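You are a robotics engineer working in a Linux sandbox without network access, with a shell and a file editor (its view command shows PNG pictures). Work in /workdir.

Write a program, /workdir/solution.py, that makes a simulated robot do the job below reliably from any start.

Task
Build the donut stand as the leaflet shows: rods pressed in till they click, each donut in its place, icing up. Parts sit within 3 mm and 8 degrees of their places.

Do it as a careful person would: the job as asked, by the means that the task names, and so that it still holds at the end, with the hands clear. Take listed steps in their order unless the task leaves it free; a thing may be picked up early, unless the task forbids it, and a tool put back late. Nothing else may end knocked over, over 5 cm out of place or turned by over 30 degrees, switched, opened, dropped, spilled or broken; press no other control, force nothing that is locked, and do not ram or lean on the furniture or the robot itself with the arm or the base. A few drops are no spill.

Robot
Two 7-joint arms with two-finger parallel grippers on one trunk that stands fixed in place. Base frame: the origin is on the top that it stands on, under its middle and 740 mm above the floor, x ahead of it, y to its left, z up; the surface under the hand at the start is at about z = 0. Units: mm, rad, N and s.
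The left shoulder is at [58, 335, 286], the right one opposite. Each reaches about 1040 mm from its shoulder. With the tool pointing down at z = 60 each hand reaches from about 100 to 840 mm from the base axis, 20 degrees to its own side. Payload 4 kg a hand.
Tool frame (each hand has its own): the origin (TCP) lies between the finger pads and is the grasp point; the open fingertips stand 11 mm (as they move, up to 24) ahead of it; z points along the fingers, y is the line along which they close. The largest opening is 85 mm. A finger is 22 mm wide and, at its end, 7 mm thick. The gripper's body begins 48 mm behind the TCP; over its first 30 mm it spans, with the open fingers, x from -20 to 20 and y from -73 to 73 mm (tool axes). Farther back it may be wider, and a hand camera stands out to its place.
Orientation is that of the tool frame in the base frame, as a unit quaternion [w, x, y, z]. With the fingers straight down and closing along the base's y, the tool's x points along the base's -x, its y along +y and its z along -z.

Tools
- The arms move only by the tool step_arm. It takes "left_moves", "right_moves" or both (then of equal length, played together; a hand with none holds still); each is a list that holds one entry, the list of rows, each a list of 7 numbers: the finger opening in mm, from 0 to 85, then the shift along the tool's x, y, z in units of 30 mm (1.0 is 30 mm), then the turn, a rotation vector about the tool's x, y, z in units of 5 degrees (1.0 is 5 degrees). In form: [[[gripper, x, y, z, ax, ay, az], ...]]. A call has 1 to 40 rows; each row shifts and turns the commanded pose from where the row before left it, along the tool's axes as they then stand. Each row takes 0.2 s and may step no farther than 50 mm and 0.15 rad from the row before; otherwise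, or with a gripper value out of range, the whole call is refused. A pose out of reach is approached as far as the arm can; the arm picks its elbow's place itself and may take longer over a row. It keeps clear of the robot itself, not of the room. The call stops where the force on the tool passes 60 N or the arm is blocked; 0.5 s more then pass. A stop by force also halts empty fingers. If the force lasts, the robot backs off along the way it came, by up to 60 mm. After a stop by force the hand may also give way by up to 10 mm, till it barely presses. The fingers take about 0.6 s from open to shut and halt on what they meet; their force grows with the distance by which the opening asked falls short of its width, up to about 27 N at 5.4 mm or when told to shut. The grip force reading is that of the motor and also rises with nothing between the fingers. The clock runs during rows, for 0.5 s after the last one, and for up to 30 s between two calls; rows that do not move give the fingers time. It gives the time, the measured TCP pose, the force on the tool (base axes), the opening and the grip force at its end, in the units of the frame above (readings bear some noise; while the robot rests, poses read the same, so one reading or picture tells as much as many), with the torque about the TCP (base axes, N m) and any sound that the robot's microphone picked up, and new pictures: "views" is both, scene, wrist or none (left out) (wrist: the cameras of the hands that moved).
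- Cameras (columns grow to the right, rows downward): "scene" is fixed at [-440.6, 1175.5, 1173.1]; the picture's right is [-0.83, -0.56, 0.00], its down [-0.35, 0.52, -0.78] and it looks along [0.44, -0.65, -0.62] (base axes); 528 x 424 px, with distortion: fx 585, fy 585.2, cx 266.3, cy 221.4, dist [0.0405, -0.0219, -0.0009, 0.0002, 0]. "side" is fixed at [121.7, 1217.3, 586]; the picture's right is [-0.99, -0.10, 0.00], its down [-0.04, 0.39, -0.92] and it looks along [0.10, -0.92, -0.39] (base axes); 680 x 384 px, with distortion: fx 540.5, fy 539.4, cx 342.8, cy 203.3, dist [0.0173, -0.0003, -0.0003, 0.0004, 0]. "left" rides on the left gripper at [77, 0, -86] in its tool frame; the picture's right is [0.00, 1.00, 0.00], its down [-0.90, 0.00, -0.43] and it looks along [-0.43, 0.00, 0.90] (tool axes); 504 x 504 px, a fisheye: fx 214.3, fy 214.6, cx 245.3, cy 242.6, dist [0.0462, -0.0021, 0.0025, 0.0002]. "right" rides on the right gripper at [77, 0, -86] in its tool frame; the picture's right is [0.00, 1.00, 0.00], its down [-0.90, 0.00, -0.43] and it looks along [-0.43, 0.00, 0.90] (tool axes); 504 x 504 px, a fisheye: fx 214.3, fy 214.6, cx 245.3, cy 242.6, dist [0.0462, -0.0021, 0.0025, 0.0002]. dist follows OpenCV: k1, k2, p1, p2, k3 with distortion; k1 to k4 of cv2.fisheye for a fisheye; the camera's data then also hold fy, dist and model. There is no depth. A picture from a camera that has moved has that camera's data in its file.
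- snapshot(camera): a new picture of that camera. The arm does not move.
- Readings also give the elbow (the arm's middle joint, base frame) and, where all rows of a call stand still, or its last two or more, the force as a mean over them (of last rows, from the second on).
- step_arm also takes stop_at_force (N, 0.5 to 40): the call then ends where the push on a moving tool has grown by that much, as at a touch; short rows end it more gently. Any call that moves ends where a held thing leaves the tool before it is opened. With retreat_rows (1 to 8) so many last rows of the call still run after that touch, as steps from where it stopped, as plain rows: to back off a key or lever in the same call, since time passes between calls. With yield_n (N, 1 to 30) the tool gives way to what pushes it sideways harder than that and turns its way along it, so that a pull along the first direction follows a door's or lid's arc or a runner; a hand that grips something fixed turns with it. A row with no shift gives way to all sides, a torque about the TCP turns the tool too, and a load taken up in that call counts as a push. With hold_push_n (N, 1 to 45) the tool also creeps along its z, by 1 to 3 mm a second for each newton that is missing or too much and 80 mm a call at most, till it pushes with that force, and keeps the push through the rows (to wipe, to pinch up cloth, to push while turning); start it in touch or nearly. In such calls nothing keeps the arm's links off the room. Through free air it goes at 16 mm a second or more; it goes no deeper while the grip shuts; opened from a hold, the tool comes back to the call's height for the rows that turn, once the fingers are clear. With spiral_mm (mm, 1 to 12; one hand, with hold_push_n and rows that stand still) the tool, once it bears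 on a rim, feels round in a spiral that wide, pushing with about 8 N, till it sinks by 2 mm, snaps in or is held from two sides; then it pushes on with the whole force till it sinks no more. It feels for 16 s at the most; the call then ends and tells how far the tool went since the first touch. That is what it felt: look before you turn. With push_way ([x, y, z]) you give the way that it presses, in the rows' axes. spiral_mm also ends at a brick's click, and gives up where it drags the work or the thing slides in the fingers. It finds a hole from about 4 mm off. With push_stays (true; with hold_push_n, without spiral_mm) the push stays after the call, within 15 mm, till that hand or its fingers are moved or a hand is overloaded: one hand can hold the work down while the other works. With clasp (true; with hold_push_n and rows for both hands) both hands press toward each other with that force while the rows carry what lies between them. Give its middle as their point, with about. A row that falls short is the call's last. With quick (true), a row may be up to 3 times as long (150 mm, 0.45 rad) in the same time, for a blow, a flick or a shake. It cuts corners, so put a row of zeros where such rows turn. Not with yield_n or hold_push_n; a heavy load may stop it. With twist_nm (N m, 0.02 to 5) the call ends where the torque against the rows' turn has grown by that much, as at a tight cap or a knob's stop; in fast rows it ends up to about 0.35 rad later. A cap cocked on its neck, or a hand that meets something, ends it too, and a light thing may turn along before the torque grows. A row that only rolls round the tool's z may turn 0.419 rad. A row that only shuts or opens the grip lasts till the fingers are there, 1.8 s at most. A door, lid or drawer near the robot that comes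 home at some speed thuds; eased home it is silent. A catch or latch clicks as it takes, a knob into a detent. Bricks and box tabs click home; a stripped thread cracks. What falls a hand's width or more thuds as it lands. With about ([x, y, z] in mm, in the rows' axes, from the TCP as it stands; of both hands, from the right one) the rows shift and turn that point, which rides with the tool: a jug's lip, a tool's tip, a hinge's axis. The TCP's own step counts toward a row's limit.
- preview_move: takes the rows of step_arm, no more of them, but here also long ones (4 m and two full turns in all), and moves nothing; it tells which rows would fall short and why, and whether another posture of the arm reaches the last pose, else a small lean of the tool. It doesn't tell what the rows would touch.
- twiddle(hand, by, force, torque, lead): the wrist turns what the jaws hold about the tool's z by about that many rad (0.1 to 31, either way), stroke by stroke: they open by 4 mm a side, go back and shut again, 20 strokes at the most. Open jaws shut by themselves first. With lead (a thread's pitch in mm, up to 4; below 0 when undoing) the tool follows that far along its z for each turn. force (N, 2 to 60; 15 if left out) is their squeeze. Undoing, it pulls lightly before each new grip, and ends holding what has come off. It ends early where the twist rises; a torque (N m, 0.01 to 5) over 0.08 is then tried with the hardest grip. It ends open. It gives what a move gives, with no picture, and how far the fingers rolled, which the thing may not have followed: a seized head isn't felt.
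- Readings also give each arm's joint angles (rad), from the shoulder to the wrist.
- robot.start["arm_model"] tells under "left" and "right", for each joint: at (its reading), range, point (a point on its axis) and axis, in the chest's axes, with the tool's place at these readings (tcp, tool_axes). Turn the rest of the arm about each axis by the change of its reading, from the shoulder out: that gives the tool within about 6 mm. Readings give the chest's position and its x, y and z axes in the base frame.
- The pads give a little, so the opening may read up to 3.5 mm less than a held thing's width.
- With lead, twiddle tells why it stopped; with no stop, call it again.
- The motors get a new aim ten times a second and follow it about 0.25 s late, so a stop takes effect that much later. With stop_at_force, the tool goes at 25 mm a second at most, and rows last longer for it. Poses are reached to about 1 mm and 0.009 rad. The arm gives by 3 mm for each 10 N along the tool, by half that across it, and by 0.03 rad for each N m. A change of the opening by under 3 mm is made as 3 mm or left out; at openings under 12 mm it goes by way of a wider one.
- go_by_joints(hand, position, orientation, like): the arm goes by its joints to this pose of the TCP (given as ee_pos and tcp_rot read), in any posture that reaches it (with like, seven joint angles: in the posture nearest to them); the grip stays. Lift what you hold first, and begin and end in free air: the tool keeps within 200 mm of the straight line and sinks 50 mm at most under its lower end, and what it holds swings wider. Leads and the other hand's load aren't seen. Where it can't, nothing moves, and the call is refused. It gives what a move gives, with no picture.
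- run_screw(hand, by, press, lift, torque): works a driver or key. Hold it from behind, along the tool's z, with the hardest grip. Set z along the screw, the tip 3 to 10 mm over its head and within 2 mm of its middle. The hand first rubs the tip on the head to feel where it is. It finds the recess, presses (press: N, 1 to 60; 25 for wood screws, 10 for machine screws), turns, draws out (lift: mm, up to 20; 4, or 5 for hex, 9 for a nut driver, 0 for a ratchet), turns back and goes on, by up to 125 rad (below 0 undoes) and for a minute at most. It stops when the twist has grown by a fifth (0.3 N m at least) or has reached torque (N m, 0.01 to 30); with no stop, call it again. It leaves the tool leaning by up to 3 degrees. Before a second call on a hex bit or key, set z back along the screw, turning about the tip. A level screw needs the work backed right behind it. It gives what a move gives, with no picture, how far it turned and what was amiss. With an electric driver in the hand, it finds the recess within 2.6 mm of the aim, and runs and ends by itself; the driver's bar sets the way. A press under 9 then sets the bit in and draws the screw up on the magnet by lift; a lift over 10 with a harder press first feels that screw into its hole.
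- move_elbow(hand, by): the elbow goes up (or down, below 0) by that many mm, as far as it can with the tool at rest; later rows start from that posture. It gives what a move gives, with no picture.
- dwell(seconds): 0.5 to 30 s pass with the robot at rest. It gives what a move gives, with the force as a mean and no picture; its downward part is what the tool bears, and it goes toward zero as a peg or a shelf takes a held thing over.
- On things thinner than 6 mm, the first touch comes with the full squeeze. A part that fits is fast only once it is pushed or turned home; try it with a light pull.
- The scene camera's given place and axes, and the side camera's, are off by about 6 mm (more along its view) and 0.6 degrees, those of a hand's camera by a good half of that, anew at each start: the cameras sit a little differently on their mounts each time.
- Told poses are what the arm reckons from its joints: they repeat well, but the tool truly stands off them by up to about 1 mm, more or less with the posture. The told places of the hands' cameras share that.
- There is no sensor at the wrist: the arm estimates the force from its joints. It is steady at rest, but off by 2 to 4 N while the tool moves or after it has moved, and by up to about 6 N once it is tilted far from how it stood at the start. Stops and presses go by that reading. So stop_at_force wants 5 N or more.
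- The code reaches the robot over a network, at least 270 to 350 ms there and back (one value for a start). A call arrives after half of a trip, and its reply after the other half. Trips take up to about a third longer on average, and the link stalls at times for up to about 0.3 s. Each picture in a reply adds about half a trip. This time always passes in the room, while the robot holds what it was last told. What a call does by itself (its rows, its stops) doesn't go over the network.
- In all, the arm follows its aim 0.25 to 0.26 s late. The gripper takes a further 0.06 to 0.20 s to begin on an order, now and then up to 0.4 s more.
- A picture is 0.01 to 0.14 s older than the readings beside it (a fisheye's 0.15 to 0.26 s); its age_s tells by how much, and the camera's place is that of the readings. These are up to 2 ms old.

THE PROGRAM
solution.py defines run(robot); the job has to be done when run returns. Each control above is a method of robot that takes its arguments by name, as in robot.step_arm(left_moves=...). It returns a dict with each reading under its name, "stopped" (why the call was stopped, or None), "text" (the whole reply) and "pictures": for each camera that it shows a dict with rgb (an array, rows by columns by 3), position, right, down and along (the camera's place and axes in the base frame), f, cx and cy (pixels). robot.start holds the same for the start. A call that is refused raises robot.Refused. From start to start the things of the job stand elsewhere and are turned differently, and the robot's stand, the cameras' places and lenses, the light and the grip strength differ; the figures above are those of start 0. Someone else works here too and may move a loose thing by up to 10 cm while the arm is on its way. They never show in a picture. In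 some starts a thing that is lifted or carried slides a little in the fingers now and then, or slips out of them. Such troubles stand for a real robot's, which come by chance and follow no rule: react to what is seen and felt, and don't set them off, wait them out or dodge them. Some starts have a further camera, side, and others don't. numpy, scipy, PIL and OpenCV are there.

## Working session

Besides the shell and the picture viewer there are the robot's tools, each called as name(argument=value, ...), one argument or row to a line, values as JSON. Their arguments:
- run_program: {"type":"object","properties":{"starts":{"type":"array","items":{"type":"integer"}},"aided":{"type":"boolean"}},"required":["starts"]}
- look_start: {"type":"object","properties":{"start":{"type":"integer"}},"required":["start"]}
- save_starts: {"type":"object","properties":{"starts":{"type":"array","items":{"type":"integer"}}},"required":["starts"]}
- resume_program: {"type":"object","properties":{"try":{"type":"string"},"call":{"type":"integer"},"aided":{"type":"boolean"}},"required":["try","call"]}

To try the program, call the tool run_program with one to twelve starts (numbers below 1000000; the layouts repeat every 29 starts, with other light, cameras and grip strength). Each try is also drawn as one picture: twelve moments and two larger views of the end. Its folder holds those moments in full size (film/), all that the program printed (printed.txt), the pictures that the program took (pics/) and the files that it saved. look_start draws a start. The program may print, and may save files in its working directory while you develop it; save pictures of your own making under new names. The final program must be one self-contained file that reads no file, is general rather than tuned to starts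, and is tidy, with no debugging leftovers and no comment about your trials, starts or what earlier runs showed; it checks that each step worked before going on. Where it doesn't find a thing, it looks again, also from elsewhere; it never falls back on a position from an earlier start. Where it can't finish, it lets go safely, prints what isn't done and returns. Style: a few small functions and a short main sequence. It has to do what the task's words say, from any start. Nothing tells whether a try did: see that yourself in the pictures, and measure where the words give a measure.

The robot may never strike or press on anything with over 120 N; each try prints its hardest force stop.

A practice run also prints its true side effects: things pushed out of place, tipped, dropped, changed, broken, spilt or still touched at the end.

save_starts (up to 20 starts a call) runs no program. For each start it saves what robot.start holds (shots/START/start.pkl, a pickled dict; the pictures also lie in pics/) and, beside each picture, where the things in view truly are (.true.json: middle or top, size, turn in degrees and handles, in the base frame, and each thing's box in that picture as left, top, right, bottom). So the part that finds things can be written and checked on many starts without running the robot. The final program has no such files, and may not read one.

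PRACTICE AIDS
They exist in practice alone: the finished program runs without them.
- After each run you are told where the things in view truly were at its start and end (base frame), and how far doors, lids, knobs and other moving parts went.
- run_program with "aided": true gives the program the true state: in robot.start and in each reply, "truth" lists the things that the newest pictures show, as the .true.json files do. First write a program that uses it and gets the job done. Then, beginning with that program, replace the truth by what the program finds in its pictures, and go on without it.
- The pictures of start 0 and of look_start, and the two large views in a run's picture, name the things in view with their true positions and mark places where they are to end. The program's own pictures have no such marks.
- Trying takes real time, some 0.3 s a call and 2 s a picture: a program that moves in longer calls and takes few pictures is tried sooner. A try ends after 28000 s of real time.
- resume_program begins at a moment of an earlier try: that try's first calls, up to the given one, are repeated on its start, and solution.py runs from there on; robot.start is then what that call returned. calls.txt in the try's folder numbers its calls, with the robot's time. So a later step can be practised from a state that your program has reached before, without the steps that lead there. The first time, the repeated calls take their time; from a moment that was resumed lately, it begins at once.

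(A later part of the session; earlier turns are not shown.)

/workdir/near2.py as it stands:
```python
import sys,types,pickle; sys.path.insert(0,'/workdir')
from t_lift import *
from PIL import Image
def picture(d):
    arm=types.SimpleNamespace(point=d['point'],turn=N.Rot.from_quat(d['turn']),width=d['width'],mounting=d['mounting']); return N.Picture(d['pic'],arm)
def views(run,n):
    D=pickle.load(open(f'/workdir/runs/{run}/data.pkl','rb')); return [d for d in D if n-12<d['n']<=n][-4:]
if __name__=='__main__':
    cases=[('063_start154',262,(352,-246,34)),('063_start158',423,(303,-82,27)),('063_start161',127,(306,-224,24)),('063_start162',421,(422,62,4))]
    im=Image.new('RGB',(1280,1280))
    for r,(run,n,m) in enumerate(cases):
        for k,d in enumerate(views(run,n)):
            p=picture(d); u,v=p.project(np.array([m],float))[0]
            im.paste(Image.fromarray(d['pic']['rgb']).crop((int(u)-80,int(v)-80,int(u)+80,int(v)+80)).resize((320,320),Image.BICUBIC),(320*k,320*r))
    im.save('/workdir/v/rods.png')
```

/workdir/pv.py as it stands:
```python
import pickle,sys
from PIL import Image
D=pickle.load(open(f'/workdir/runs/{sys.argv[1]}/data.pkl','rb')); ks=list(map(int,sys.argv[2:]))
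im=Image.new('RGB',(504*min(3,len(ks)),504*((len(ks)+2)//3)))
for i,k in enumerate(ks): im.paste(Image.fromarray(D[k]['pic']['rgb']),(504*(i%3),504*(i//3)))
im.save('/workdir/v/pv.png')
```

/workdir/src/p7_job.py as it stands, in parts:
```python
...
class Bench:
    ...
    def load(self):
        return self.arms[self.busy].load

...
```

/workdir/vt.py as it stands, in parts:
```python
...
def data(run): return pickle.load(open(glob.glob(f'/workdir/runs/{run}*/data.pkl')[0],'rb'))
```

```bash
cd /workdir && cat > t181.py <<'E'
from near2 import *
D=pickle.load(open('/workdir/runs/067_start181/data.pkl','rb'))
for k in range(111,124):
    d=D[k]; print(k,d['n'],[(t['centre'],t['tilt']) for t in (d['truth'] or []) if 'troph' in str(t)][:1])
E
python3 t181.py; cat src/p2*.py
```

```text
111 812 [([239.0, 43.0, 178.0], 0)]
112 843 [([231.0, 45.0, 184.0], 16)]
113 845 [([231.0, 45.0, 184.0], 16)]
114 847 [([231.0, 45.0, 184.0], 16)]
115 849 [([231.0, 45.0, 184.0], 16)]
116 871 [([231.0, 45.0, 184.0], 16)]
117 882 [([231.0, 45.0, 184.0], 16)]
118 884 [([231.0, 45.0, 184.0], 16)]
119 886 [([231.0, 45.0, 184.0], 16)]
120 888 [([231.0, 45.0, 184.0], 16)]
121 896 [([231.0, 45.0, 184.0], 16)]
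122 910 [([231.0, 45.0, 184.0], 16)]
123 918 [([231.0, 45.0, 184.0], 15)]
# ---------------------------------------------------------------- arms

SIGN, OTHER = {'left': 1, 'right': -1}, {'left': 'right', 'right': 'left'}
UPPER_ARM, FOREARM, WRIST_TO_TCP = 421.0, 314.0, 309.5
TOUCH, CREEP = 6.0, 1.2  # the force that counts as a touch, and the stride in which one is felt for


def attitude(yaw, pitch=0.0):
    """Fingers down, the camera facing along yaw; a pitch below 0 brings the camera on top."""
    return Rot.from_euler('ZY', [yaw, -pitch], degrees=True) * Rot.from_quat([0, 1, 0, 0])


def heading_of(turn):
    return bearing_of(turn.apply([0, 1, 0])) - 90


def posture(side, point, turn, swivel=0.0):
    """Joint angles for a tool pose, the elbow swivelled from on top, and their room to their ends."""
    def zyz(m):
        return np.arctan2(m[1, 2], m[0, 2]), np.arccos(np.clip(m[2, 2], -1, 1)), np.arctan2(m[2, 1], -m[2, 0])

    s = SIGN[side]
    wrist = point - WRIST_TO_TCP * turn.apply(UP) - [60, 330 * s, 286]
    span, bearing = np.linalg.norm(wrist), np.arctan2(wrist[1], wrist[0])
    elbow = np.arccos(np.clip((span ** 2 - UPPER_ARM ** 2 - FOREARM ** 2) / (2 * UPPER_ARM * FOREARM), -1, 1))
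    lift = np.arccos(wrist[2] / span) - np.arcsin(min(1, FOREARM * np.sin(elbow) / span))
    upper = Rot.from_rotvec(swivel * wrist / span) * Rot.from_euler('ZY', [bearing, lift])
    a, b, c = zyz(upper.as_matrix()) if swivel else (bearing, lift, 0.0)
    if abs(a) + abs(c) > 4.4:
        a, b, c = a - np.pi * np.sign(a), -b, c - np.pi * np.sign(c)
    roll, flex, twist = zyz(((upper * Rot.from_euler('y', elbow)).inv() * turn * spin(180)).as_matrix())
    room = min((span - 247) / 80, (728 - span) / 60, 2.0 - flex, flex - 0.3, 2.5 - abs(roll),
               2.85 - abs(twist), 2.0 - abs(bearing), (np.hypot(*wrist[:2]) - 150) / 100)
    return [-s * a, b, s * c, elbow, s * roll, flex, s * twist], room


def fingertip(opening):
    """How far the fingertips stand ahead of the TCP."""
    return np.interp(opening, [0, 25, 55, 72, 85], [24, 23.5, 20, 15.5, 11])


def box(x0, x1, y0, y1, z0, z1):
    """Points on a box's surface."""
    ticks = [np.linspace(a, b, int((b - a) / 7) + 2) for a, b in ((x0, x1), (y0, y1), (z0, z1))]
    grid = np.stack(np.meshgrid(*ticks), -1).reshape(-1, 3)
    return grid[((grid == grid.min(0)) | (grid == grid.max(0))).any(1)]


def gripper(opening):
    """The gripper's pieces, as points in the tool frame."""
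    half, tip = opening / 2, fingertip(opening)
    knee, root = np.array([0, half + 30, tip - 40]), np.array([0, 66, -68])
    outer = np.vstack([box(-14, 14, -14, 0, -3, 0) + p for p in np.linspace(knee, root, 8)])
    inner = np.vstack([box(-19, 19, 0, 10, -3, 0) + p for p in np.linspace([0, half + 3, tip - 38], [0, 12, -70], 8)])
    finger = [box(-11, 11, half, half + 9, tip - 37, tip), outer, inner]
    return finger + [p * [1, -1, 1] for p in finger] + [box(-20, 20, -36, 36, -78, -48),
                                                        box(-32, 32, -42, 42, -100, -78)]


@functools.cache
def hull(opening):
    """Points all over the hand, its camera and the wrist, in the tool frame."""
    wrist = [circle(38 if z > -150 else 48, 30) + z * UP for z in range(-100, -330, -10)]
    return np.vstack([*gripper(opening), *wrist, box(-56, -30, -22, 22, -120, -80), box(66, 97, -14, 14, -112, -80),
                      box(38, 70, -10, 10, -122, -102), box(35, 85, -45, 45, -165, -135)])


def clearance(points, blocks):
    """The least distance of the points from the blocks."""
    blocks = np.array(blocks, float)
    blocks = blocks[np.hypot(*(blocks[:, :2] - points[0, :2]).T) - blocks[:, 3:6].sum(1) < 330]
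    x, y, yaw, length, width, radius, top = blocks.T[..., None]
    dx, dy, c, s = points[:, 0] - x, points[:, 1] - y, np.cos(np.radians(yaw)), np.sin(np.radians(yaw))
    beside = np.hypot(np.maximum(abs(dx * c + dy * s) - length, 0), np.maximum(abs(dy * c - dx * s) - width, 0))
    return np.maximum(beside - radius, points[:, 2] - top).min(initial=100)


def best_posture(side, points, turn):
    """The posture at the first point that keeps most room at all of them, and that room."""
    best = None, -np.inf
    for swivel in (0.0, 0.45, -0.45):
        found = [posture(side, point, turn, swivel) for point in points]
        room = min(0.45, *(r for _, r in found)) - 0.1 * abs(swivel)
        if room > best[1]:
            best = found[0][0], room
        if room > 0.35:
            break
    return best


def aloft(side, point, turn, height):
    """The point raised to travel height, and drawn toward the shoulder if it is far out."""
    high = np.array([point[0], point[1], max(height, point[2])])
    wrist = high - WRIST_TO_TCP * turn.apply(UP) - [60, 330 * SIGN[side], 286]
    excess = np.hypot(*wrist[:2]) - np.sqrt(650 ** 2 - wrist[2] ** 2)
    return high - max(0, excess) * unit(wrist * [1, 1, 0])


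class Arm:
    """One arm: its last readings, the pose that it was last told, and its camera's mounting error."""

    def __init__(self, robot, side):
        self.robot, self.side, self.clicks, self.load = robot, side, 0, None
        self.read(robot.start)
        self.aim, self.facing, self.opening = self.point, self.turn, 85.0
        self.mounting = np.zeros(6)

    def read(self, reply):
        w, x, y, z = reply[f'{self.side}_tcp_rot']
        self.point, self.turn = np.array(reply[f'{self.side}_ee_pos'], float), Rot.from_quat([x, y, z, w])
        self.width, self.squeeze = reply[f'{self.side}_gripper_width'], reply[f'{self.side}_finger_force']
        self.force = np.array(reply[f'{self.side}_wrist_force'], float)
        self.clicks += any(line.startswith('heard') and 'snap' in line for line in reply['text'].splitlines())

    def rest(self):
        """Waits a moment; gives the grip force."""
        self.read(self.robot.dwell(seconds=0.8))
        return self.squeeze

    def holds(self):
        """Whether the fingers bear on something; a doubtful reading is taken again at rest."""
        return (self.squeeze > 0.4 or any(self.rest() > 0.4 for _ in range(3))) and self.width > 3

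    def settle(self, reply, point, turn):
        """Notes where a call toward a pose has left the hand, and that its load is still there; gives any stop."""
        self.read(reply)
        way, stop = point - self.aim, reply['stopped'] or 'out of reach' * ('out of reach' in reply['text'])
        if "row's line" in stop:
            point = self.aim + way * np.clip((self.point - self.aim) @ way / (way @ way), 0, 1)
        elif stop:
            point, turn = self.point, self.turn
        self.aim, self.facing = point, turn
        if self.load and not self.load.is_there():
            self.load = None
            raise Slipped('it slipped out of the fingers')
        return stop

    def moves(self, rows):
        return {f'{self.side}_moves': [[[float(v) for v in (self.opening, *row)] for row in rows]]}

    def step(self, rows, point, turn, **feel):
        try:
            return self.settle(self.robot.step_arm(**self.moves(rows), **feel), point, turn)
        except self.robot.Refused as refusal:
            raise Trouble(f'a move was refused ({refusal})') from refusal

    def move(self, point, stride=40, **feel):
        """Goes straight to the point; tells whether it got there, rather than to a touch that was asked for."""
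        for _ in range(4):
            way = self.facing.inv().apply(point - self.aim)
            count = int(np.clip(np.ceil(np.linalg.norm(way) / stride), 1, 40))
            stop = self.step([[*way / count / 30, 0, 0, 0]] * count, point, self.facing, **feel)
            if 'left the tool' not in stop:
                break
        if stop and "row's line" not in stop:
            raise Trouble(f'the {self.side} hand did not get to {point.round()} ({stop})')
        return not stop

    def face(self, turn):
        """Turns the tool a little, on the spot."""
        way = (self.facing.inv() * turn).as_rotvec(degrees=True)
        count = int(np.linalg.norm(way) / 8) + 1
        self.step([[0, 0, 0, *way / count / 5]] * count, self.aim, turn)

    def sink(self, by):
        """Goes straight down, creeping at the end; tells whether it got there, rather than to a touch."""
        end = self.aim - by * UP
        return ((by < 20 or self.move(end + 8 * UP, 10, stop_at_force=TOUCH))
                and self.move(end, CREEP, stop_at_force=TOUCH))

    def grip(self, *openings):
        """Moves the fingers through the openings in turn."""
        self.opening, self.load = openings[-1], None
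        rows = [[float(opening)] + [0.0] * 6 for opening in (*openings, self.opening, self.opening)]
        self.settle(self.robot.step_arm(**{f'{self.side}_moves': [rows]}), self.aim, self.facing)

    def swing(self, point, turn, onward=(), choosy=True):
        """Goes through free air by the joints, into a posture that also suits the onward points."""
        x, y, z, w = turn.as_quat().tolist()
        wish = {'like': [float(q) for q in best_posture(self.side, [point, *onward], turn)[0]]} if choosy else {}
        try:
            reply = self.robot.go_by_joints(hand=self.side, position=point.tolist(), orientation=[w, x, y, z], **wish)
        except self.robot.Refused:
            return False
        return not self.settle(reply, point, turn)

    def rows_through(self, poses):
        """The rows that lead through the poses, or none if the arm would fall short of one."""
        rows = [[*r.inv().apply(q - p) / 30, *(r.inv() * t).as_rotvec(True) / 5]
                for (p, r), (q, t) in itertools.pairwise([(self.aim, self.facing), *poses])]
        fine = len(rows) <= 40 and 'every row is in reach' in self.robot.preview_move(**self.moves(rows))['text']
        return rows if fine else []

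    def reaches(self, points):
        way = [point for start, end in itertools.pairwise([self.aim, *points])
               for point in np.linspace(start, end, int(np.linalg.norm(end - start) / 30) + 2)[1:]]
        return not way or bool(self.rows_through([(point, self.facing) for point in way]))

    def path(self, point, turn, yaw):
        """Poses a row apart on the straight way to a pose, the hand turning about the vertical by yaw."""
        lean = ((spin(yaw) * self.facing).inv() * turn).as_rotvec(degrees=True)
        count = int(max(np.linalg.norm(point - self.aim) / 45, (abs(yaw) + np.linalg.norm(lean)) / 8.4)) + 1
        return [(self.aim + s * (point - self.aim), spin(s * yaw) * self.facing * Rot.from_rotvec(s * lean, True))
                for s in np.linspace(0, 1, count + 1)[1:]]

    def glide(self, point, turn, onward=()):
        """Goes straight through free air, turning the way round that winds the wrist least if the arm can."""
        short = (heading_of(turn) - heading_of(self.facing) + 180) % 360 - 180
        paths = [self.path(point, turn, yaw) for yaw in (short, short - np.copysign(360, short))]
        for poses in sorted(paths, key=lambda poses: max(abs(posture(self.side, *pose)[0][6]) for pose in poses)):
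            if rows := self.rows_through(poses + [(p, turn) for p in onward]):
                return not self.step(rows[:len(poses)], point, turn)
        return False

    def withdraw(self):
        """Goes to its own side of the robot's front."""
        front = np.array([420.0, 280.0 * SIGN[self.side], 380.0]), attitude(180)
        if not self.swing(*front):
            self.glide(*front)

    def jump(self, point, turn, onward=()):
        """Gets to a pose from which the onward points are in reach, if need be by a detour; tells whether it did."""
        ways = self.swing, self.glide, self.swing, self.glide, functools.partial(self.swing, choosy=False)
        for attempt, go in enumerate(ways):
            if attempt > 1:
                self.withdraw()
            if go(point, turn, onward) and self.reaches(onward):
                return True
        return False

    def rise(self):
        """Goes up to where the hand is above everything."""
        if self.aim[2] < 220:
            self.move(np.array([*self.aim[:2], 220]))
        self.move(aloft(self.side, self.aim, self.facing, 290))

    def park(self):
        spot = np.array([150.0, 820.0 * SIGN[self.side], 350.0])
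        if np.linalg.norm(self.point - spot) > 20:
            self.jump(spot, attitude(-110 * SIGN[self.side]))

    def look(self):
        return Picture(self.robot.snapshot(camera=self.side)['pictures'][self.side], self)
```

```bash
cd /workdir && cat runs/067_start182/printed.txt | cut -c1-160; n=$(grep -n "STEP 6" runs/067_start182/log.txt | head -1 | cut -d: -f1); sed -n "$n,+48p" runs/067_start182/log.txt | cut -c1-150; echo ....;  sed -n "$((n+48)),\$p" runs/067_start182/log.txt | grep -v " \. \|picture" | cut -c1-150 | head -70
```

```text
The strawberry (left): it is not in its place.
The strawberry (middle): it is not to be seen, or no hand has room at it.
The strawberry (middle): it is not to be seen, or no hand has room at it.
The strawberry (middle): it is not to be seen, or no hand has room at it.
The strawberry (middle): it is not to be seen, or no hand has room at it.
GAVE UP strawberry
The donut stand is built.
#278 t569 STEP 6 strawberry left
#278 t569 take strawberry right -36 54 280 0.95
#279 t571  . step r 338.9 3.2 244.2 F -0.7 0.3 -1.7 w 66.70 0.10 0.1 0.7 -0.7 1.5 -0.2 1.3 1.9 e616 
#280 t576  . go_b r 286.0 407.5 245.2 F 0.4 -1.3 -4.4 w 66.70 0.10 1.4 0.9 0.5 1.0 -0.9 1.0 1.0 e558 
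#281 t576  . preview every row is in reach
#282 t578  . step r 311.2 460.6 90.5 F 0.4 -3.1 -2.1 w 66.70 0.10 1.3 1.2 0.4 0.8 -1.0 0.8 1.1 e452 
#283 t579  . step r 310.9 461.0 100.3 F 0.4 -1.3 -1.7 w 66.70 0.00 1.3 1.1 0.4 0.8 -1.0 0.9 1.1 e456 
#284 t579 picture 42
#284 t579 ring 0.89 [-3.00 1.50 0.00] [-2.93 0.72 2.76] 0.92
#285 t581  . step r 311.1 460.9 100.4 F 0.5 -1.3 -1.8 w 66.70 0.20 1.3 1.1 0.4 0.8 -1.0 0.9 1.1 e456 
#286 t582  . step r 308.3 461.6 86.2 F 0.6 -0.3 -1.4 w 66.70 0.20 1.3 1.2 0.4 0.8 -1.0 0.8 1.1 e451 
#287 t583  . step r 308.8 462.0 71.4 F 1.0 -0.2 -2.0 w 66.70 0.00 1.3 1.2 0.4 0.8 -1.1 0.8 1.2 e442 
#288 t586  . step r 308.5 461.0 29.9 F 0.4 -0.2 -0.5 w 66.70 0.00 1.3 1.2 0.4 0.9 -1.1 0.8 1.2 e421 
#289 t586 picture 43
#289 t586 ring 0.87 [0.00 0.00 0.00] [0.30 0.23 3.74] 0.81
#290 t589  . step r 308.3 461.1 30.4 F 0.7 -0.2 0.7 w 48.00 2.90 1.3 1.2 0.4 0.9 -1.1 0.8 1.2 e422 
#291 t590  . dwel r 308.3 461.1 30.4 F 0.9 0.1 1.3 w 48.40 3.00 1.3 1.2 0.4 0.9 -1.1 0.8 1.2 e422 
#292 t592  . dwel r 308.2 461.0 30.4 F 0.8 0.2 1.4 w 48.40 3.10 1.3 1.2 0.4 0.9 -1.1 0.8 1.2 e422 
#293 t594  . dwel r 308.2 461.0 30.4 F 0.7 0.1 1.7 w 48.40 2.70 1.3 1.2 0.4 0.9 -1.1 0.8 1.2 e422 
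#294 t596  . dwel r 308.2 461.0 30.4 F 0.7 0.3 1.4 w 48.40 3.10 1.3 1.2 0.4 0.9 -1.1 0.8 1.2 e422 
#294 t596 felt 49 48.40 2.98
#294 t596 grip 48.40 3.10 [-0.26 -0.48 -0.34]
#295 t597  . step r 308.1 461.2 55.5 F 1.5 -0.6 -3.1 w 48.00 2.50 1.3 1.2 0.4 0.9 -1.0 0.8 1.2 e436 
#296 t598  . step r 307.2 460.2 88.7 F -0.3 -2.3 -3.6 w 48.00 3.00 1.3 1.2 0.4 0.8 -1.0 0.8 1.1 e452 
#297 t601  . step r 286.1 407.7 246.4 F 1.1 -0.9 -2.9 w 48.00 2.30 1.3 0.8 0.5 1.0 -0.9 1.0 1.0 e561 
#297 t601 set 40 1.16
#298 t604  . go_b r 336.0 191.8 245.7 F -0.2 -0.9 -1.5 w 48.00 2.60 0.7 0.7 -0.0 1.3 -0.6 1.2 1.7 e616 
#299 t604  . preview every row is in reach
#300 t605  . step r 335.4 191.9 199.8 F 0.9 -0.5 0.7 w 48.00 2.70 0.7 0.7 -0.1 1.4 -0.7 1.1 1.8 e603 
#301 t606  . step r 336.7 191.8 195.7 F 0.0 -0.3 -0.9 w 48.00 2.50 0.7 0.7 -0.1 1.4 -0.7 1.1 1.8 e601 
#302 t606 picture 44
#302 t606 base [-1.12 15.19 0.14] 0.81
#303 t609  . step r 336.7 191.8 195.7 F 0.4 -0.1 -1.1 w 48.00 2.50 0.7 0.7 -0.1 1.4 -0.7 1.1 1.8 e600 
#304 t609 picture 45
#304 t609 sighted 0.00
#305 t611  . step r 335.6 207.4 170.5 F 1.0 -0.1 -2.2 w 48.00 2.40 0.7 0.8 -0.1 1.4 -0.7 1.1 1.8 e586 
#306 t615  . step r 334.0 205.5 155.2 F -0.6 2.5 1.2 w 48.00 3.10 0.7 0.8 -0.1 1.4 -0.7 1.0 1.9 e581 
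#307 t616  . step r 334.7 204.8 134.5 F -0.2 0.2 -2.4 w 47.70 1.90 0.7 0.8 -0.1 1.4 -0.7 1.0 1.9 e572 stopped in row 3 (right hand): the held thing le
#308 t620  . step r 334.1 207.4 72.4 F -0.9 -1.3 2.0 w 48.00 1.80 0.7 0.9 -0.1 1.4 -0.7 0.9 2.0 e540 
#309 t622  . step r 334.9 206.4 63.8 F -1.1 0.6 0.0 w 48.00 2.30 0.7 0.9 -0.1 1.4 -0.7 0.9 2.0 e534 
#309 t622 tried [0.00 0.00 0.00] [0.28 -0.25 -95.58] 97.50 [-1.10 0.60 0.00]
#310 t624  . step r 334.8 206.1 62.5 F -1.3 0.2 -2.9 w 67.60 0.10 0.7 0.9 -0.1 1.4 -0.7 0.9 2.0 e534 
#311 t625  . step r 334.7 206.1 77.8 F 0.6 -0.4 -3.4 w 67.60 0.00 0.7 0.9 -0.1 1.4 -0.7 0.9 2.0 e543 
#312 t627  . step r 334.6 205.9 201.1 F 0.0 -0.2 -1.4 w 67.60 0.00 0.7 0.7 -0.1 1.3 -0.6 1.1 1.8 e598 
#313 t627 picture 46
#313 t627 base [0.79 2.04 0.49] 0.88
#314 t627 picture 47
#315 t629  . step r 334.8 206.1 201.1 F 0.0 -0.4 -2.1 w 67.60 0.10 0.7 0.7 -0.1 1.3 -0.7 1.1 1.8 e597 
#316 t630  . step r 336.2 191.4 246.7 F 1.0 -0.4 -3.0 w 67.60 0.10 0.7 0.7 -0.1 1.3 -0.6 1.2 1.7 e617 
....
#316 t630 TROUBLE it is not in its place
#324 t653 base [1.36 -13.01 0.01] 0.97
#324 t653 rack [1.24 1.13 0.07] 0.97
#324 t653 stock [281.95 -235.22 283.05] 18
#332 t682 base [-0.00 -0.01 -0.00] 0.97
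#332 t682 rack [1.24 1.13 0.07] 0.97
#332 t682 stock [281.95 -235.22 283.05] 18
#340 t708 base [-0.00 -0.01 -0.00] 0.97
#340 t708 rack [1.24 1.13 0.07] 0.97
#340 t708 stock [281.95 -235.22 283.05] 18
#340 t708 LOOSE False [] TRUE [('str', 320, 212, 61, 90)]
#352 t733 TRUE near [('oak', 332, 196, 30, 0), ('str', 320, 212, 61, 90)]
#352 t733 stray ring strawberry 0.16 [320.44 209.26 56.31] [0.64 -0.52 0.56] 24.00 False False
#363 t755 TRUE near [('oak', 332, 196, 30, 0), ('str', 320, 212, 61, 90)]
#363 t755 stray ring strawberry 0.12 [314.08 230.58 27.35] [0.21 -0.14 -0.97] 24.00 True False
#363 t755 take strawberry left -28 54 320 0.86
#369 t780 ring 0.94 [0.00 0.00 0.00] [-0.18 -0.51 3.99] 0.96
#374 t787 ring 0.84 [0.00 0.00 0.00] [0.02 0.01 3.70] 0.79
#379 t797 felt 49 48.40 3.12
#379 t797 grip 48.40 3.50 [-0.38 -0.04 0.97]
#382 t802 set 100 1.23
#383 t802 REFUSED go_by_joints it found no way there; nothing moved
#389 t814 base [-0.69 -1.17 -0.14] 0.98
#391 t816 sighted -1.20
#395 t826 tried [0.00 0.00 0.00] [1.37 0.11 -57.82] 97.50 [1.50 0.30 -2.90]
#395 t826 bound 39.68 [1.50 0.30 -2.90]
#396 t827 bound 39.48 [-0.40 0.70 -2.40]
#397 t829 bound 38.98 [1.40 0.50 -3.00]
#402 t835 base [-0.25 0.23 -0.05] 0.98
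#405 t839 STEP 7 chocolate middle
#405 t839 take chocolate left -36 54 280 0.76
#411 t856 ring 0.79 [-4.50 -1.50 0.00] [-3.76 -1.25 2.96] 0.81
#416 t863 ring 0.68 [0.00 0.00 0.00] [-0.09 -0.31 1.09] 0.65
#421 t873 felt 49 49.60 1.38
#421 t873 grip 49.60 1.40 [-0.04 -0.20 0.16]
#424 t878 set 120 1.22
#425 t878 REFUSED go_by_joints it found no way there; nothing moved
#434 t899 base [0.11 -0.35 -0.08] 0.98
#436 t901 sighted 0.76
#440 t914 tried [0.00 0.00 0.00] [0.41 0.05 -121.82] 121.76 [0.30 2.00 -2.10]
#444 t919 base [-0.04 0.15 -0.00] 0.95
#447 t923 STEP 8 vanilla right
#447 t923 take vanilla left -28 54 320 0.97
#453 t942 ring 0.89 [0.00 3.00 0.00] [0.01 1.72 2.15] 0.94
#458 t948 ring 0.83 [0.00 1.50 0.00] [0.49 -0.10 2.33] 0.85
#463 t958 felt 49 48.00 2.35
#463 t958 grip 48.00 2.60 [-0.18 -0.18 0.37]
#466 t963 set 140 1.20
#467 t963 REFUSED go_by_joints it found no way there; nothing moved
#473 t974 base [0.49 -0.07 0.05] 1.00
#475 t976 sighted -0.95
#479 t987 tried [0.00 0.00 0.00] [0.59 0.12 -71.29] 71.50 [1.30 -0.20 -0.90]
#483 t991 base [-0.32 -0.11 -0.12] 0.97
#486 t995 STEP 9 vanilla left
#486 t995 take vanilla left -36 54 100 1.11
#492 t1012 ring 0.92 [0.00 0.00 0.00] [0.11 0.94 4.19] 0.94
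#497 t1019 ring 0.84 [0.00 0.00 0.00] [-0.16 0.08 3.24] 0.92
#502 t1029 felt 49 49.60 0.93
#502 t1029 grip 49.60 0.70 [0.08 0.26 -0.64]
#505 t1033 set 120 0.74
#510 t1039 base [-0.73 0.14 -0.02] 0.96
#512 t1041 sighted -1.29
#516 t1052 tried [0.00 0.00 0.00] [0.31 0.00 -71.59] 71.50 [1.10 1.70 -0.60]
#520 t1057 base [-0.17 0.55 -0.06] 0.93
#523 t1060 STEP 10 strawberry middle
#523 t1060 take strawberry left -36 54 340 0.56
#529 t1080 ring 0.92 [-1.50 1.50 0.00] [-0.88 1.74 2.98] 0.88
#534 t1087 ring 0.88 [0.00 0.00 0.00] [0.22 -0.21 2.98] 0.75
#539 t1097 felt 49 49.30 1.45
#539 t1097 grip 49.30 1.10 [0.15 -0.20 0.46]
```

```bash
cd /workdir && cat src/p3*.py src/p4*.py src/p5_*.py; python3 pv.py 067_start182 44 46 41
```

```text
# ---------------------------------------------------------------- pictures


class Picture:
    """A hand camera's picture, with what the hand and other things hide in it."""

    def __init__(self, shot, arm):
        self.shot, self.mounting = shot, arm.mounting
        rgb = cv2.GaussianBlur(shot['rgb'].astype(np.float32), (0, 0), 0.6)
        grey = (rgb.min(2) > 0.72 * rgb.max(2)) & (rgb.min(2) > 80) & (rgb.max(2) < 245)
        tint = np.median(rgb[grey] / rgb[grey].mean(1, keepdims=True), 0)
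        self.rgb = np.maximum(rgb / tint.astype(np.float32), rgb * (rgb > 245))
        self.open = np.zeros(rgb.shape[:2], np.uint8)
        cv2.circle(self.open, (round(shot['cx']), round(shot['cy'])), 240, 1, -1)
        for piece in gripper(arm.width):
            self.hide(arm.point + arm.turn.apply(piece))
        self.bench_grey = np.median(self.plan(arm.point * [1, 1, 0], 200, 8)[1][..., 0])

    def pose(self, mounting=None):
        """The camera's place and axes, corrected by its mounting error (mm, degrees)."""
        error = self.mounting if mounting is None else mounting
        axes = np.array([self.shot['right'], self.shot['down'], self.shot['along']], float)
        return self.shot['position'] + error[:3] @ axes, Rot.from_rotvec(-error[3:], degrees=True).as_matrix() @ axes

    def project(self, points, mounting=None):
        place, axes = self.pose(mounting)
        local = (points - place) @ axes.T
        off = np.hypot(local[..., 0], local[..., 1]) + 1e-9
        angle = np.arctan2(off, local[..., 2])
        bent = angle * np.polyval([*self.shot['dist'][::-1], 1], np.minimum(angle, 1.6) ** 2) / off
        return local[..., :2] * bent[..., None] * [self.shot['f'], self.shot['fy']] + [self.shot['cx'], self.shot['cy']]

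    def hide(self, points):
        cv2.fillConvexPoly(self.open, cv2.convexHull(self.project(points).round().astype(np.int32)), 0)

    def behind(self, parts):
        """Marks what the parts hide."""
        for part in parts:
            for shell in part.shells():
                self.hide(shell)
        return self

    def read(self, pixels):
        """Colours at the pixels, and whether each is in plain view."""
        grid = pixels.reshape(-1, pixels.shape[-2], 2).astype(np.float32)
        values = cv2.remap(self.rgb, grid, None, cv2.INTER_LINEAR)
        seen = cv2.remap(self.open, grid, None, cv2.INTER_NEAREST) > 0
        return values.reshape(*pixels.shape[:-1], -1), seen.reshape(pixels.shape[:-1])

    def plan(self, middle, reach, cell):
        """The level plane round the middle as seen from above: its points, colours and what is seen."""
        ticks = np.arange(-reach, reach + cell / 2, cell)
        points = middle + np.stack([*np.meshgrid(ticks, ticks), np.zeros((len(ticks),) * 2)], -1)
        return points, *self.read(self.project(points))


# ---------------------------------------------------------------- finding things by colour

# log red/green, log blue/green, least and most brightness
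COLOURS = {
    'strawberry': (0.5, 0.13, 90, 300), 'vanilla': (0.06, -0.12, 110, 300), 'chocolate': (0.41, -0.21, 40, 190),
    'dough': (0.36, -0.53, 90, 300), 'disc': (0.23, -0.38, 105, 300), 'rack': (0.2, -0.14, 35, 135),
    'rose': (0.88, 0.08, 40, 300), 'horseshoe': (-0.48, -0.34, 35, 300), 'trophy': (-0.25, 0.49, 40, 300),
}


def field(x0, x1, y0, y1, pitch=6):
    xs, ys = (np.linspace(a, b, int((b - a) / pitch) + 1) for a, b in ((x0, x1), (y0, y1)))
    return np.array([(x, y, 0) for x in xs for y in ys])


def border(x0, x1, y0, y1, pitch=6):
    points = field(x0, x1, y0, y1, pitch)
    return points[np.isin(points[:, 0], (x0, x1)) | np.isin(points[:, 1], (y0, y1))]


def likeness(rgb, name, light=1.0):
    """How much each pixel looks like the named thing in such light, 0 to 1; glare may have paled its colour."""
    *hue, least, most = COLOURS[name]
    logs, bright, hue = np.log(rgb + 3), rgb.max(-1), np.array(hue)
    colour = logs[..., ::2] - logs[..., 1:2]
    depth = np.clip(colour @ hue / (hue @ hue), np.interp(bright, [225, 265], [1, 0.65]), 1.3)
    off = np.linalg.norm(colour - depth[..., None] * hue, axis=-1) / (0.055 + 0.13 * np.linalg.norm(hue))
    return np.clip(1.6 - off, 0, 1) * np.clip(np.minimum(bright / light - least, most - bright) / 20, 0, 1)


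def search(picture, layers, marks, middle, reach, yaws=(0,), cell=3.0):
    """Scores a pattern of marks (points, layer, weight) at all places; gives places, scores and yaws."""
    half = int(max(np.linalg.norm(points, axis=1).max() for points, _, _ in marks) / cell) + 2
    places, rgb, seen = picture.plan(middle, (round(reach / cell) + half) * cell, cell)
    maps = np.dstack(layers(rgb, seen)).astype(np.float32)
    scores = []
    for yaw in yaws:
        kernel = np.zeros((2 * half + 1, 2 * half + 1, maps.shape[2]), np.float32)
        for points, layer, weight in marks:
            x, y, _ = (spin(yaw).apply(points) / cell + half).round().astype(int).T
            np.add.at(kernel, (y, x, layer), weight / len(points))
        scores.append(cv2.matchTemplate(maps, kernel, cv2.TM_CCORR))
    places = places[half:-half, half:-half]
    on_bench = (places[..., 0] > 40) & (places[..., 0] < 500)
    return places, np.max(scores, 0) * on_bench, np.array(yaws)[np.argmax(scores, 0)]


def best_frame(places, scores, yaws):
    best = np.unravel_index(scores.argmax(), scores.shape)
    return scores[best], np.array([*places[best][:2], yaws[best]], float)


def spot_base(picture, middle, reach, yaws=range(0, 360, 3)):
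    """A white slab with three dark bushes and a dark slot; gives a score and its frame."""
    bushes = np.vstack([circle(3, 6) + [*bush, 0] for bush in BUSHES.values()])
    marks = [(field(-135, 135, -35, 55, 15), 0, 0.5), (border(-138, 138, -62, 61), 0, 1.0),
             (border(-153, 153, -76, 76), 0, -0.6), (field(-34, 34, -54, -48, 3), 0, -0.5), (bushes, 0, -0.4)]
    return best_frame(*search(picture, lambda rgb, seen: [np.where(seen, np.minimum(rgb[..., 2] / 210, 1), 0.6)],
                              marks, np.array([*middle[:2], BASE_TOP]), reach, yaws))


def spot_rack(picture, middle, reach, yaws=range(0, 360, 4)):
    """A dark wooden board, at first with three oak discs across it; gives a score and its frame."""
    discs = np.vstack([circle(16, 10) + [x, 0, 0] for x in (-75, 0, 75)])
    marks = [(field(-95, 95, -130, 78, 15), 0, 0.5), (border(-98, 98, -134, 81), 0, 0.5),
             (border(-112, 112, -148, 95), 0, -0.5), (discs, 1, 0.5)]
    return best_frame(*search(picture, lambda rgb, seen: [likeness(rgb, 'rack') * seen, likeness(rgb, 'disc') * seen],
                              marks, np.array([*middle[:2], RACK_TOP + 3]), reach, yaws))


def spot_rings(picture, name, middle, reach):
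    """The discs, or donuts of one icing, whose tops lie at the middle's height; gives scores and places."""
    def scored(light):
        return search(picture, lambda rgb, seen: [np.where(seen, likeness(cv2.medianBlur(rgb, 5), name, light), 0.2)],
                      marks, middle, reach, cell=1.5)

    body = np.vstack([circle(radius, 36) for radius in (11, 15, 19, 22, 24)])
    marks = [(body, 0, 1.0), (np.vstack([circle(30, 36), circle(34, 36)]), 0, -1.0), (circle(1.5, 4), 0, -0.25)]
    (places, *_), maps, _ = zip(*(scored(light) for light in (1, 0.6, 0.35)))
    scores = cv2.GaussianBlur(np.max(maps, 0), (0, 0), 1)
    peaks = (scores == cv2.dilate(scores, np.ones((35, 35)))) & (scores > 0.3)
    return sorted(zip(scores[peaks], places[peaks]), key=lambda found: -found[0])


def brass(rgb):
    return np.clip(2 * np.log((rgb[..., 0] + rgb[..., 1] + 10) / (2 * rgb[..., 2] + 10)) - 0.8, 0, 1)


def spot_rod_top(picture, top):
    """The top of a standing rod, which may glare; gives a score and its place."""
    def layers(rgb, seen):
        return [np.where(seen, np.maximum(brass(rgb), np.clip((rgb[..., 1] - 215) / 30, 0, 0.8)), 0.2)]

    tip, out = circle(1, 16)[circle(1, 16)[:, 0] > 0], top - picture.pose()[0]
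    sides = np.vstack([field(-16, 0, y, y, 1) for y in (-5.5, 5.5)])
    marks = [(field(-16, 0, -2.5, 2.5, 1), 0, 0.65), (sides, 0, -0.65), (2.5 * tip, 0, 0.35), (5.5 * tip, 0, -0.35)]
    score, frame = best_frame(*search(picture, layers, marks, top, 22, bearing_of(out) + np.arange(-30, 31, 10), 0.7))
    return score, np.array([*frame[:2], top[2]]) + unit(out * [1, 1, 0])


# ---------------------------------------------------------------- measuring things by their edges


def round_edge(centre, radius, count=24):
    """An edge as rows of a point, its outward way and its way along."""
    out = circle(1, count)
    return np.stack([centre + radius * out, out, np.cross(UP, out)], 1)


def straight_edge(start, end, out, pitch=4):
    start, end = np.array(start, float), np.array(end, float)
    points = np.linspace(start, end, int(np.linalg.norm(end - start) / pitch) + 3)[1:-1]
    return np.stack(np.broadcast_arrays(points, np.array(out, float), unit(end - start)), 1)


def square_edge(x0, x1, y0, y1, z, pitch=4):
    return np.vstack([straight_edge((x0, y, z), (x1, y, z), (0, s, 0), pitch) for y, s in ((y0, -1), (y1, 1))] +
                     [straight_edge((x, y0, z), (x, y1, z), (s, 0, 0), pitch) for x, s in ((x0, -1), (x1, 1))])


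def placed(edge, pose):
    """The edge moved to a pose: x, y, yaw and a rise."""
    moved = edge @ spin(pose[2]).as_matrix().T
    moved[:, 0] += [pose[0], pose[1], pose[3]]
    return moved


def faces_camera(edge, pose, picture):
    """For each point of a slab's top edge, whether the side face under it is turned to the camera."""
    moved = placed(edge, pose)
    return ((picture.pose()[0] - moved[:, 0]) * moved[:, 1]).sum(1) > 0


def outline(part, picture):
    """The edge of a round part as the camera sees it, in the part's own frame."""
    edge = round_edge([0, 0, 0], 1, 48)
    out = edge[:, 1]
    sight = part.foot + part.width / 2 * out + min(part.height, 22) / 2 * UP - picture.pose()[0]
    normal = unit(out - UP * (out * sight).sum(1, keepdims=True) / sight[:, 2:])
    if part.kind == 'donut':
        bulge = np.array([10.5, 10.5, 13])
        edge[:, 0] = 16 * out + 13 * UP + unit(normal * bulge) * bulge
    elif part.kind == 'rod':
        edge[:, 0] = 3.3 * out
    else:
        edge[:, 0] = part.width / 2 * out + UP * min(part.height, 22) * (normal[:, 2:] > 0)
    edge[:, 1] = normal
    return edge[normal[:, 2] < 0] if part.kind == 'rod' else edge


def trace(picture, edge, reach, rise):
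    """Finds the edge in the picture, up to reach pixels across it: pixels, normals, and which are sound.

    Across it, outward, the colours weighted by rise grow; with no rise any change of colour counts."""
    pixels = picture.project(edge[:, 0])
    normals = unit(picture.project(edge[:, 0] + 0.1 * edge[:, 2]) - pixels)[:, ::-1] * [1, -1]
    normals *= np.sign(((picture.project(edge[:, 0] + 0.1 * edge[:, 1]) - pixels) * normals).sum(1))[:, None]
    steps = np.arange(-reach - 1, reach + 1.1, 0.5)
    rgb, seen = picture.read(pixels[:, None] + steps[:, None] * normals[:, None])
    change = rgb[:, 4:] - rgb[:, :-4]
    change = np.linalg.norm(change, axis=2) / 1.7 if rise is None else change @ rise
    best = change[:, 1:-1].argmax(1) + 1
    before, peak, after = (change[np.arange(len(best)), best + k] for k in (-1, 0, 1))
    offset = steps[best + 2] + 0.25 * (before - after) / np.minimum(before - 2 * peak + after, -1e-6)
    sound = (peak > 14) & (peak >= before) & (peak >= after)
    return pixels + offset[:, None] * normals, normals, sound & seen.all(1), seen.all(1)


def misfit(picture, edge, traced, mounting=None):
    pixels, normals, sound, _ = traced
    return ((picture.project(edge[sound, 0], mounting) - pixels[sound]) * normals[sound]).sum(1)


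def fit(picture, edges, guess, leeway, reaches=(5, 3, 2)):
    """Fits a thing's edges (edge, rise, weight) from a guessed pose that may be off by about leeway.

    Gives the pose and the share of the edge in view that was found."""
    guess, leeway = np.array(guess, float), np.array(leeway, float)
    pose, edges = guess, [edge for edge in edges if len(edge[0])]
    for reach in reaches:
        traces = [trace(picture, placed(edge, pose), reach, rise) for edge, rise, _ in edges]

        def errors(shift):
            return [misfit(picture, placed(edge, guess + shift * leeway), traced) * weight
                    for (edge, _, weight), traced in zip(edges, traces)]

        shift = least_squares(lambda s: np.concatenate([*errors(s), 0.5 * s]), (pose - guess) / leeway,
                              loss='soft_l1' if reach > 2 else 'cauchy', f_scale=0.5, x_scale=1 / leeway).x
        pose = guess + shift * leeway
    found = sum((abs(error) < 0.9 * weight).sum() for error, (_, _, weight) in zip(errors(shift), edges))
    return pose, found / max(sum(traced[3].sum() for traced in traces), 0.2 * sum(len(e[0]) for e in edges))


BRASS_EDGE = np.vstack([square_edge(-38.7, 38.7, SLOT[1] - 6.7, SLOT[1] + 6.7, BASE_TOP, 3)] +
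                       [round_edge([*bush, BASE_TOP], 8.3) for bush in BUSHES.values()])
BASE_EDGE = square_edge(-144.2, 144.2, -66.85, 66.85, BASE_TOP, 6)
RACK_EDGE = square_edge(-104.3, 104.3, -138.7, 89.2, RACK_TOP)
RED, GREEN, BLUE = np.eye(3)


def fit_base(picture, guess):
    far_edge = BASE_EDGE[~faces_camera(BASE_EDGE, guess, picture)]
    edges = [(BRASS_EDGE, BLUE, 1), (far_edge, -(RED + GREEN + BLUE) / 3, 0.7)]
    return fit(picture, edges, guess, [2, 2, 0.5, 1], (4, 2))


def fit_rack(picture, guess):
    edge = RACK_EDGE.copy()
    edge[faces_camera(edge, guess, picture), 0, 2] = 0
    return fit(picture, [(edge, BLUE, 1)], guess, [4, 4, 2, 0.5], (7, 4, 2))


def locate(picture, frame, fit_slab, spot_slab):
    """A slab's frame and the share of its edge that was found; if much is missed, it is sought round about."""
    pose, share = fit_slab(picture, [*frame, 0])
    if share < 0.85:
        rough = spot_slab(picture, frame, 110, frame[2] + np.arange(-30, 31, 3))[1]
        shifts = itertools.product((0, -9, 9), (0, -9, 9), (0, -4, 4))
        best, most = max((fit_slab(picture, [*(start + shift), 0]) for shift in shifts for start in (frame, rough)),
                         key=lambda found: found[1])
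        if most > max(0.6, share + 0.1):
            pose, share = fit_slab(picture, [*best[:3], 0])
    return pose[:3], share


def calibrate(pictures, frames):
    """The camera's mounting error and the base's frame, from views of the base's brass from several sides."""
    traces = [trace(p, placed(BRASS_EDGE, pose), 2, BLUE) for p, pose in zip(pictures, frames)]

    def errors(x):
        mounting, frame, slips = x[:6], x[6:9], x[9:].reshape(-1, 4)
        views = [misfit(picture, placed(BRASS_EDGE, np.append(frame, 0) + slip * [1, 1, 0.15, 1]), traced, mounting)
                 for picture, traced, slip in zip(pictures, traces, slips)]
        return np.concatenate([*views, 1.0 * x[9:], 0.15 * mounting[:3], 1.0 * mounting[3:]])

    start = np.concatenate([np.zeros(6), frames[0][:3], np.zeros(4 * len(pictures))])
    start = least_squares(errors, start).x
    x = least_squares(errors, start, loss='soft_l1', f_scale=0.5).x
    return x[:6], x[6:9]
```

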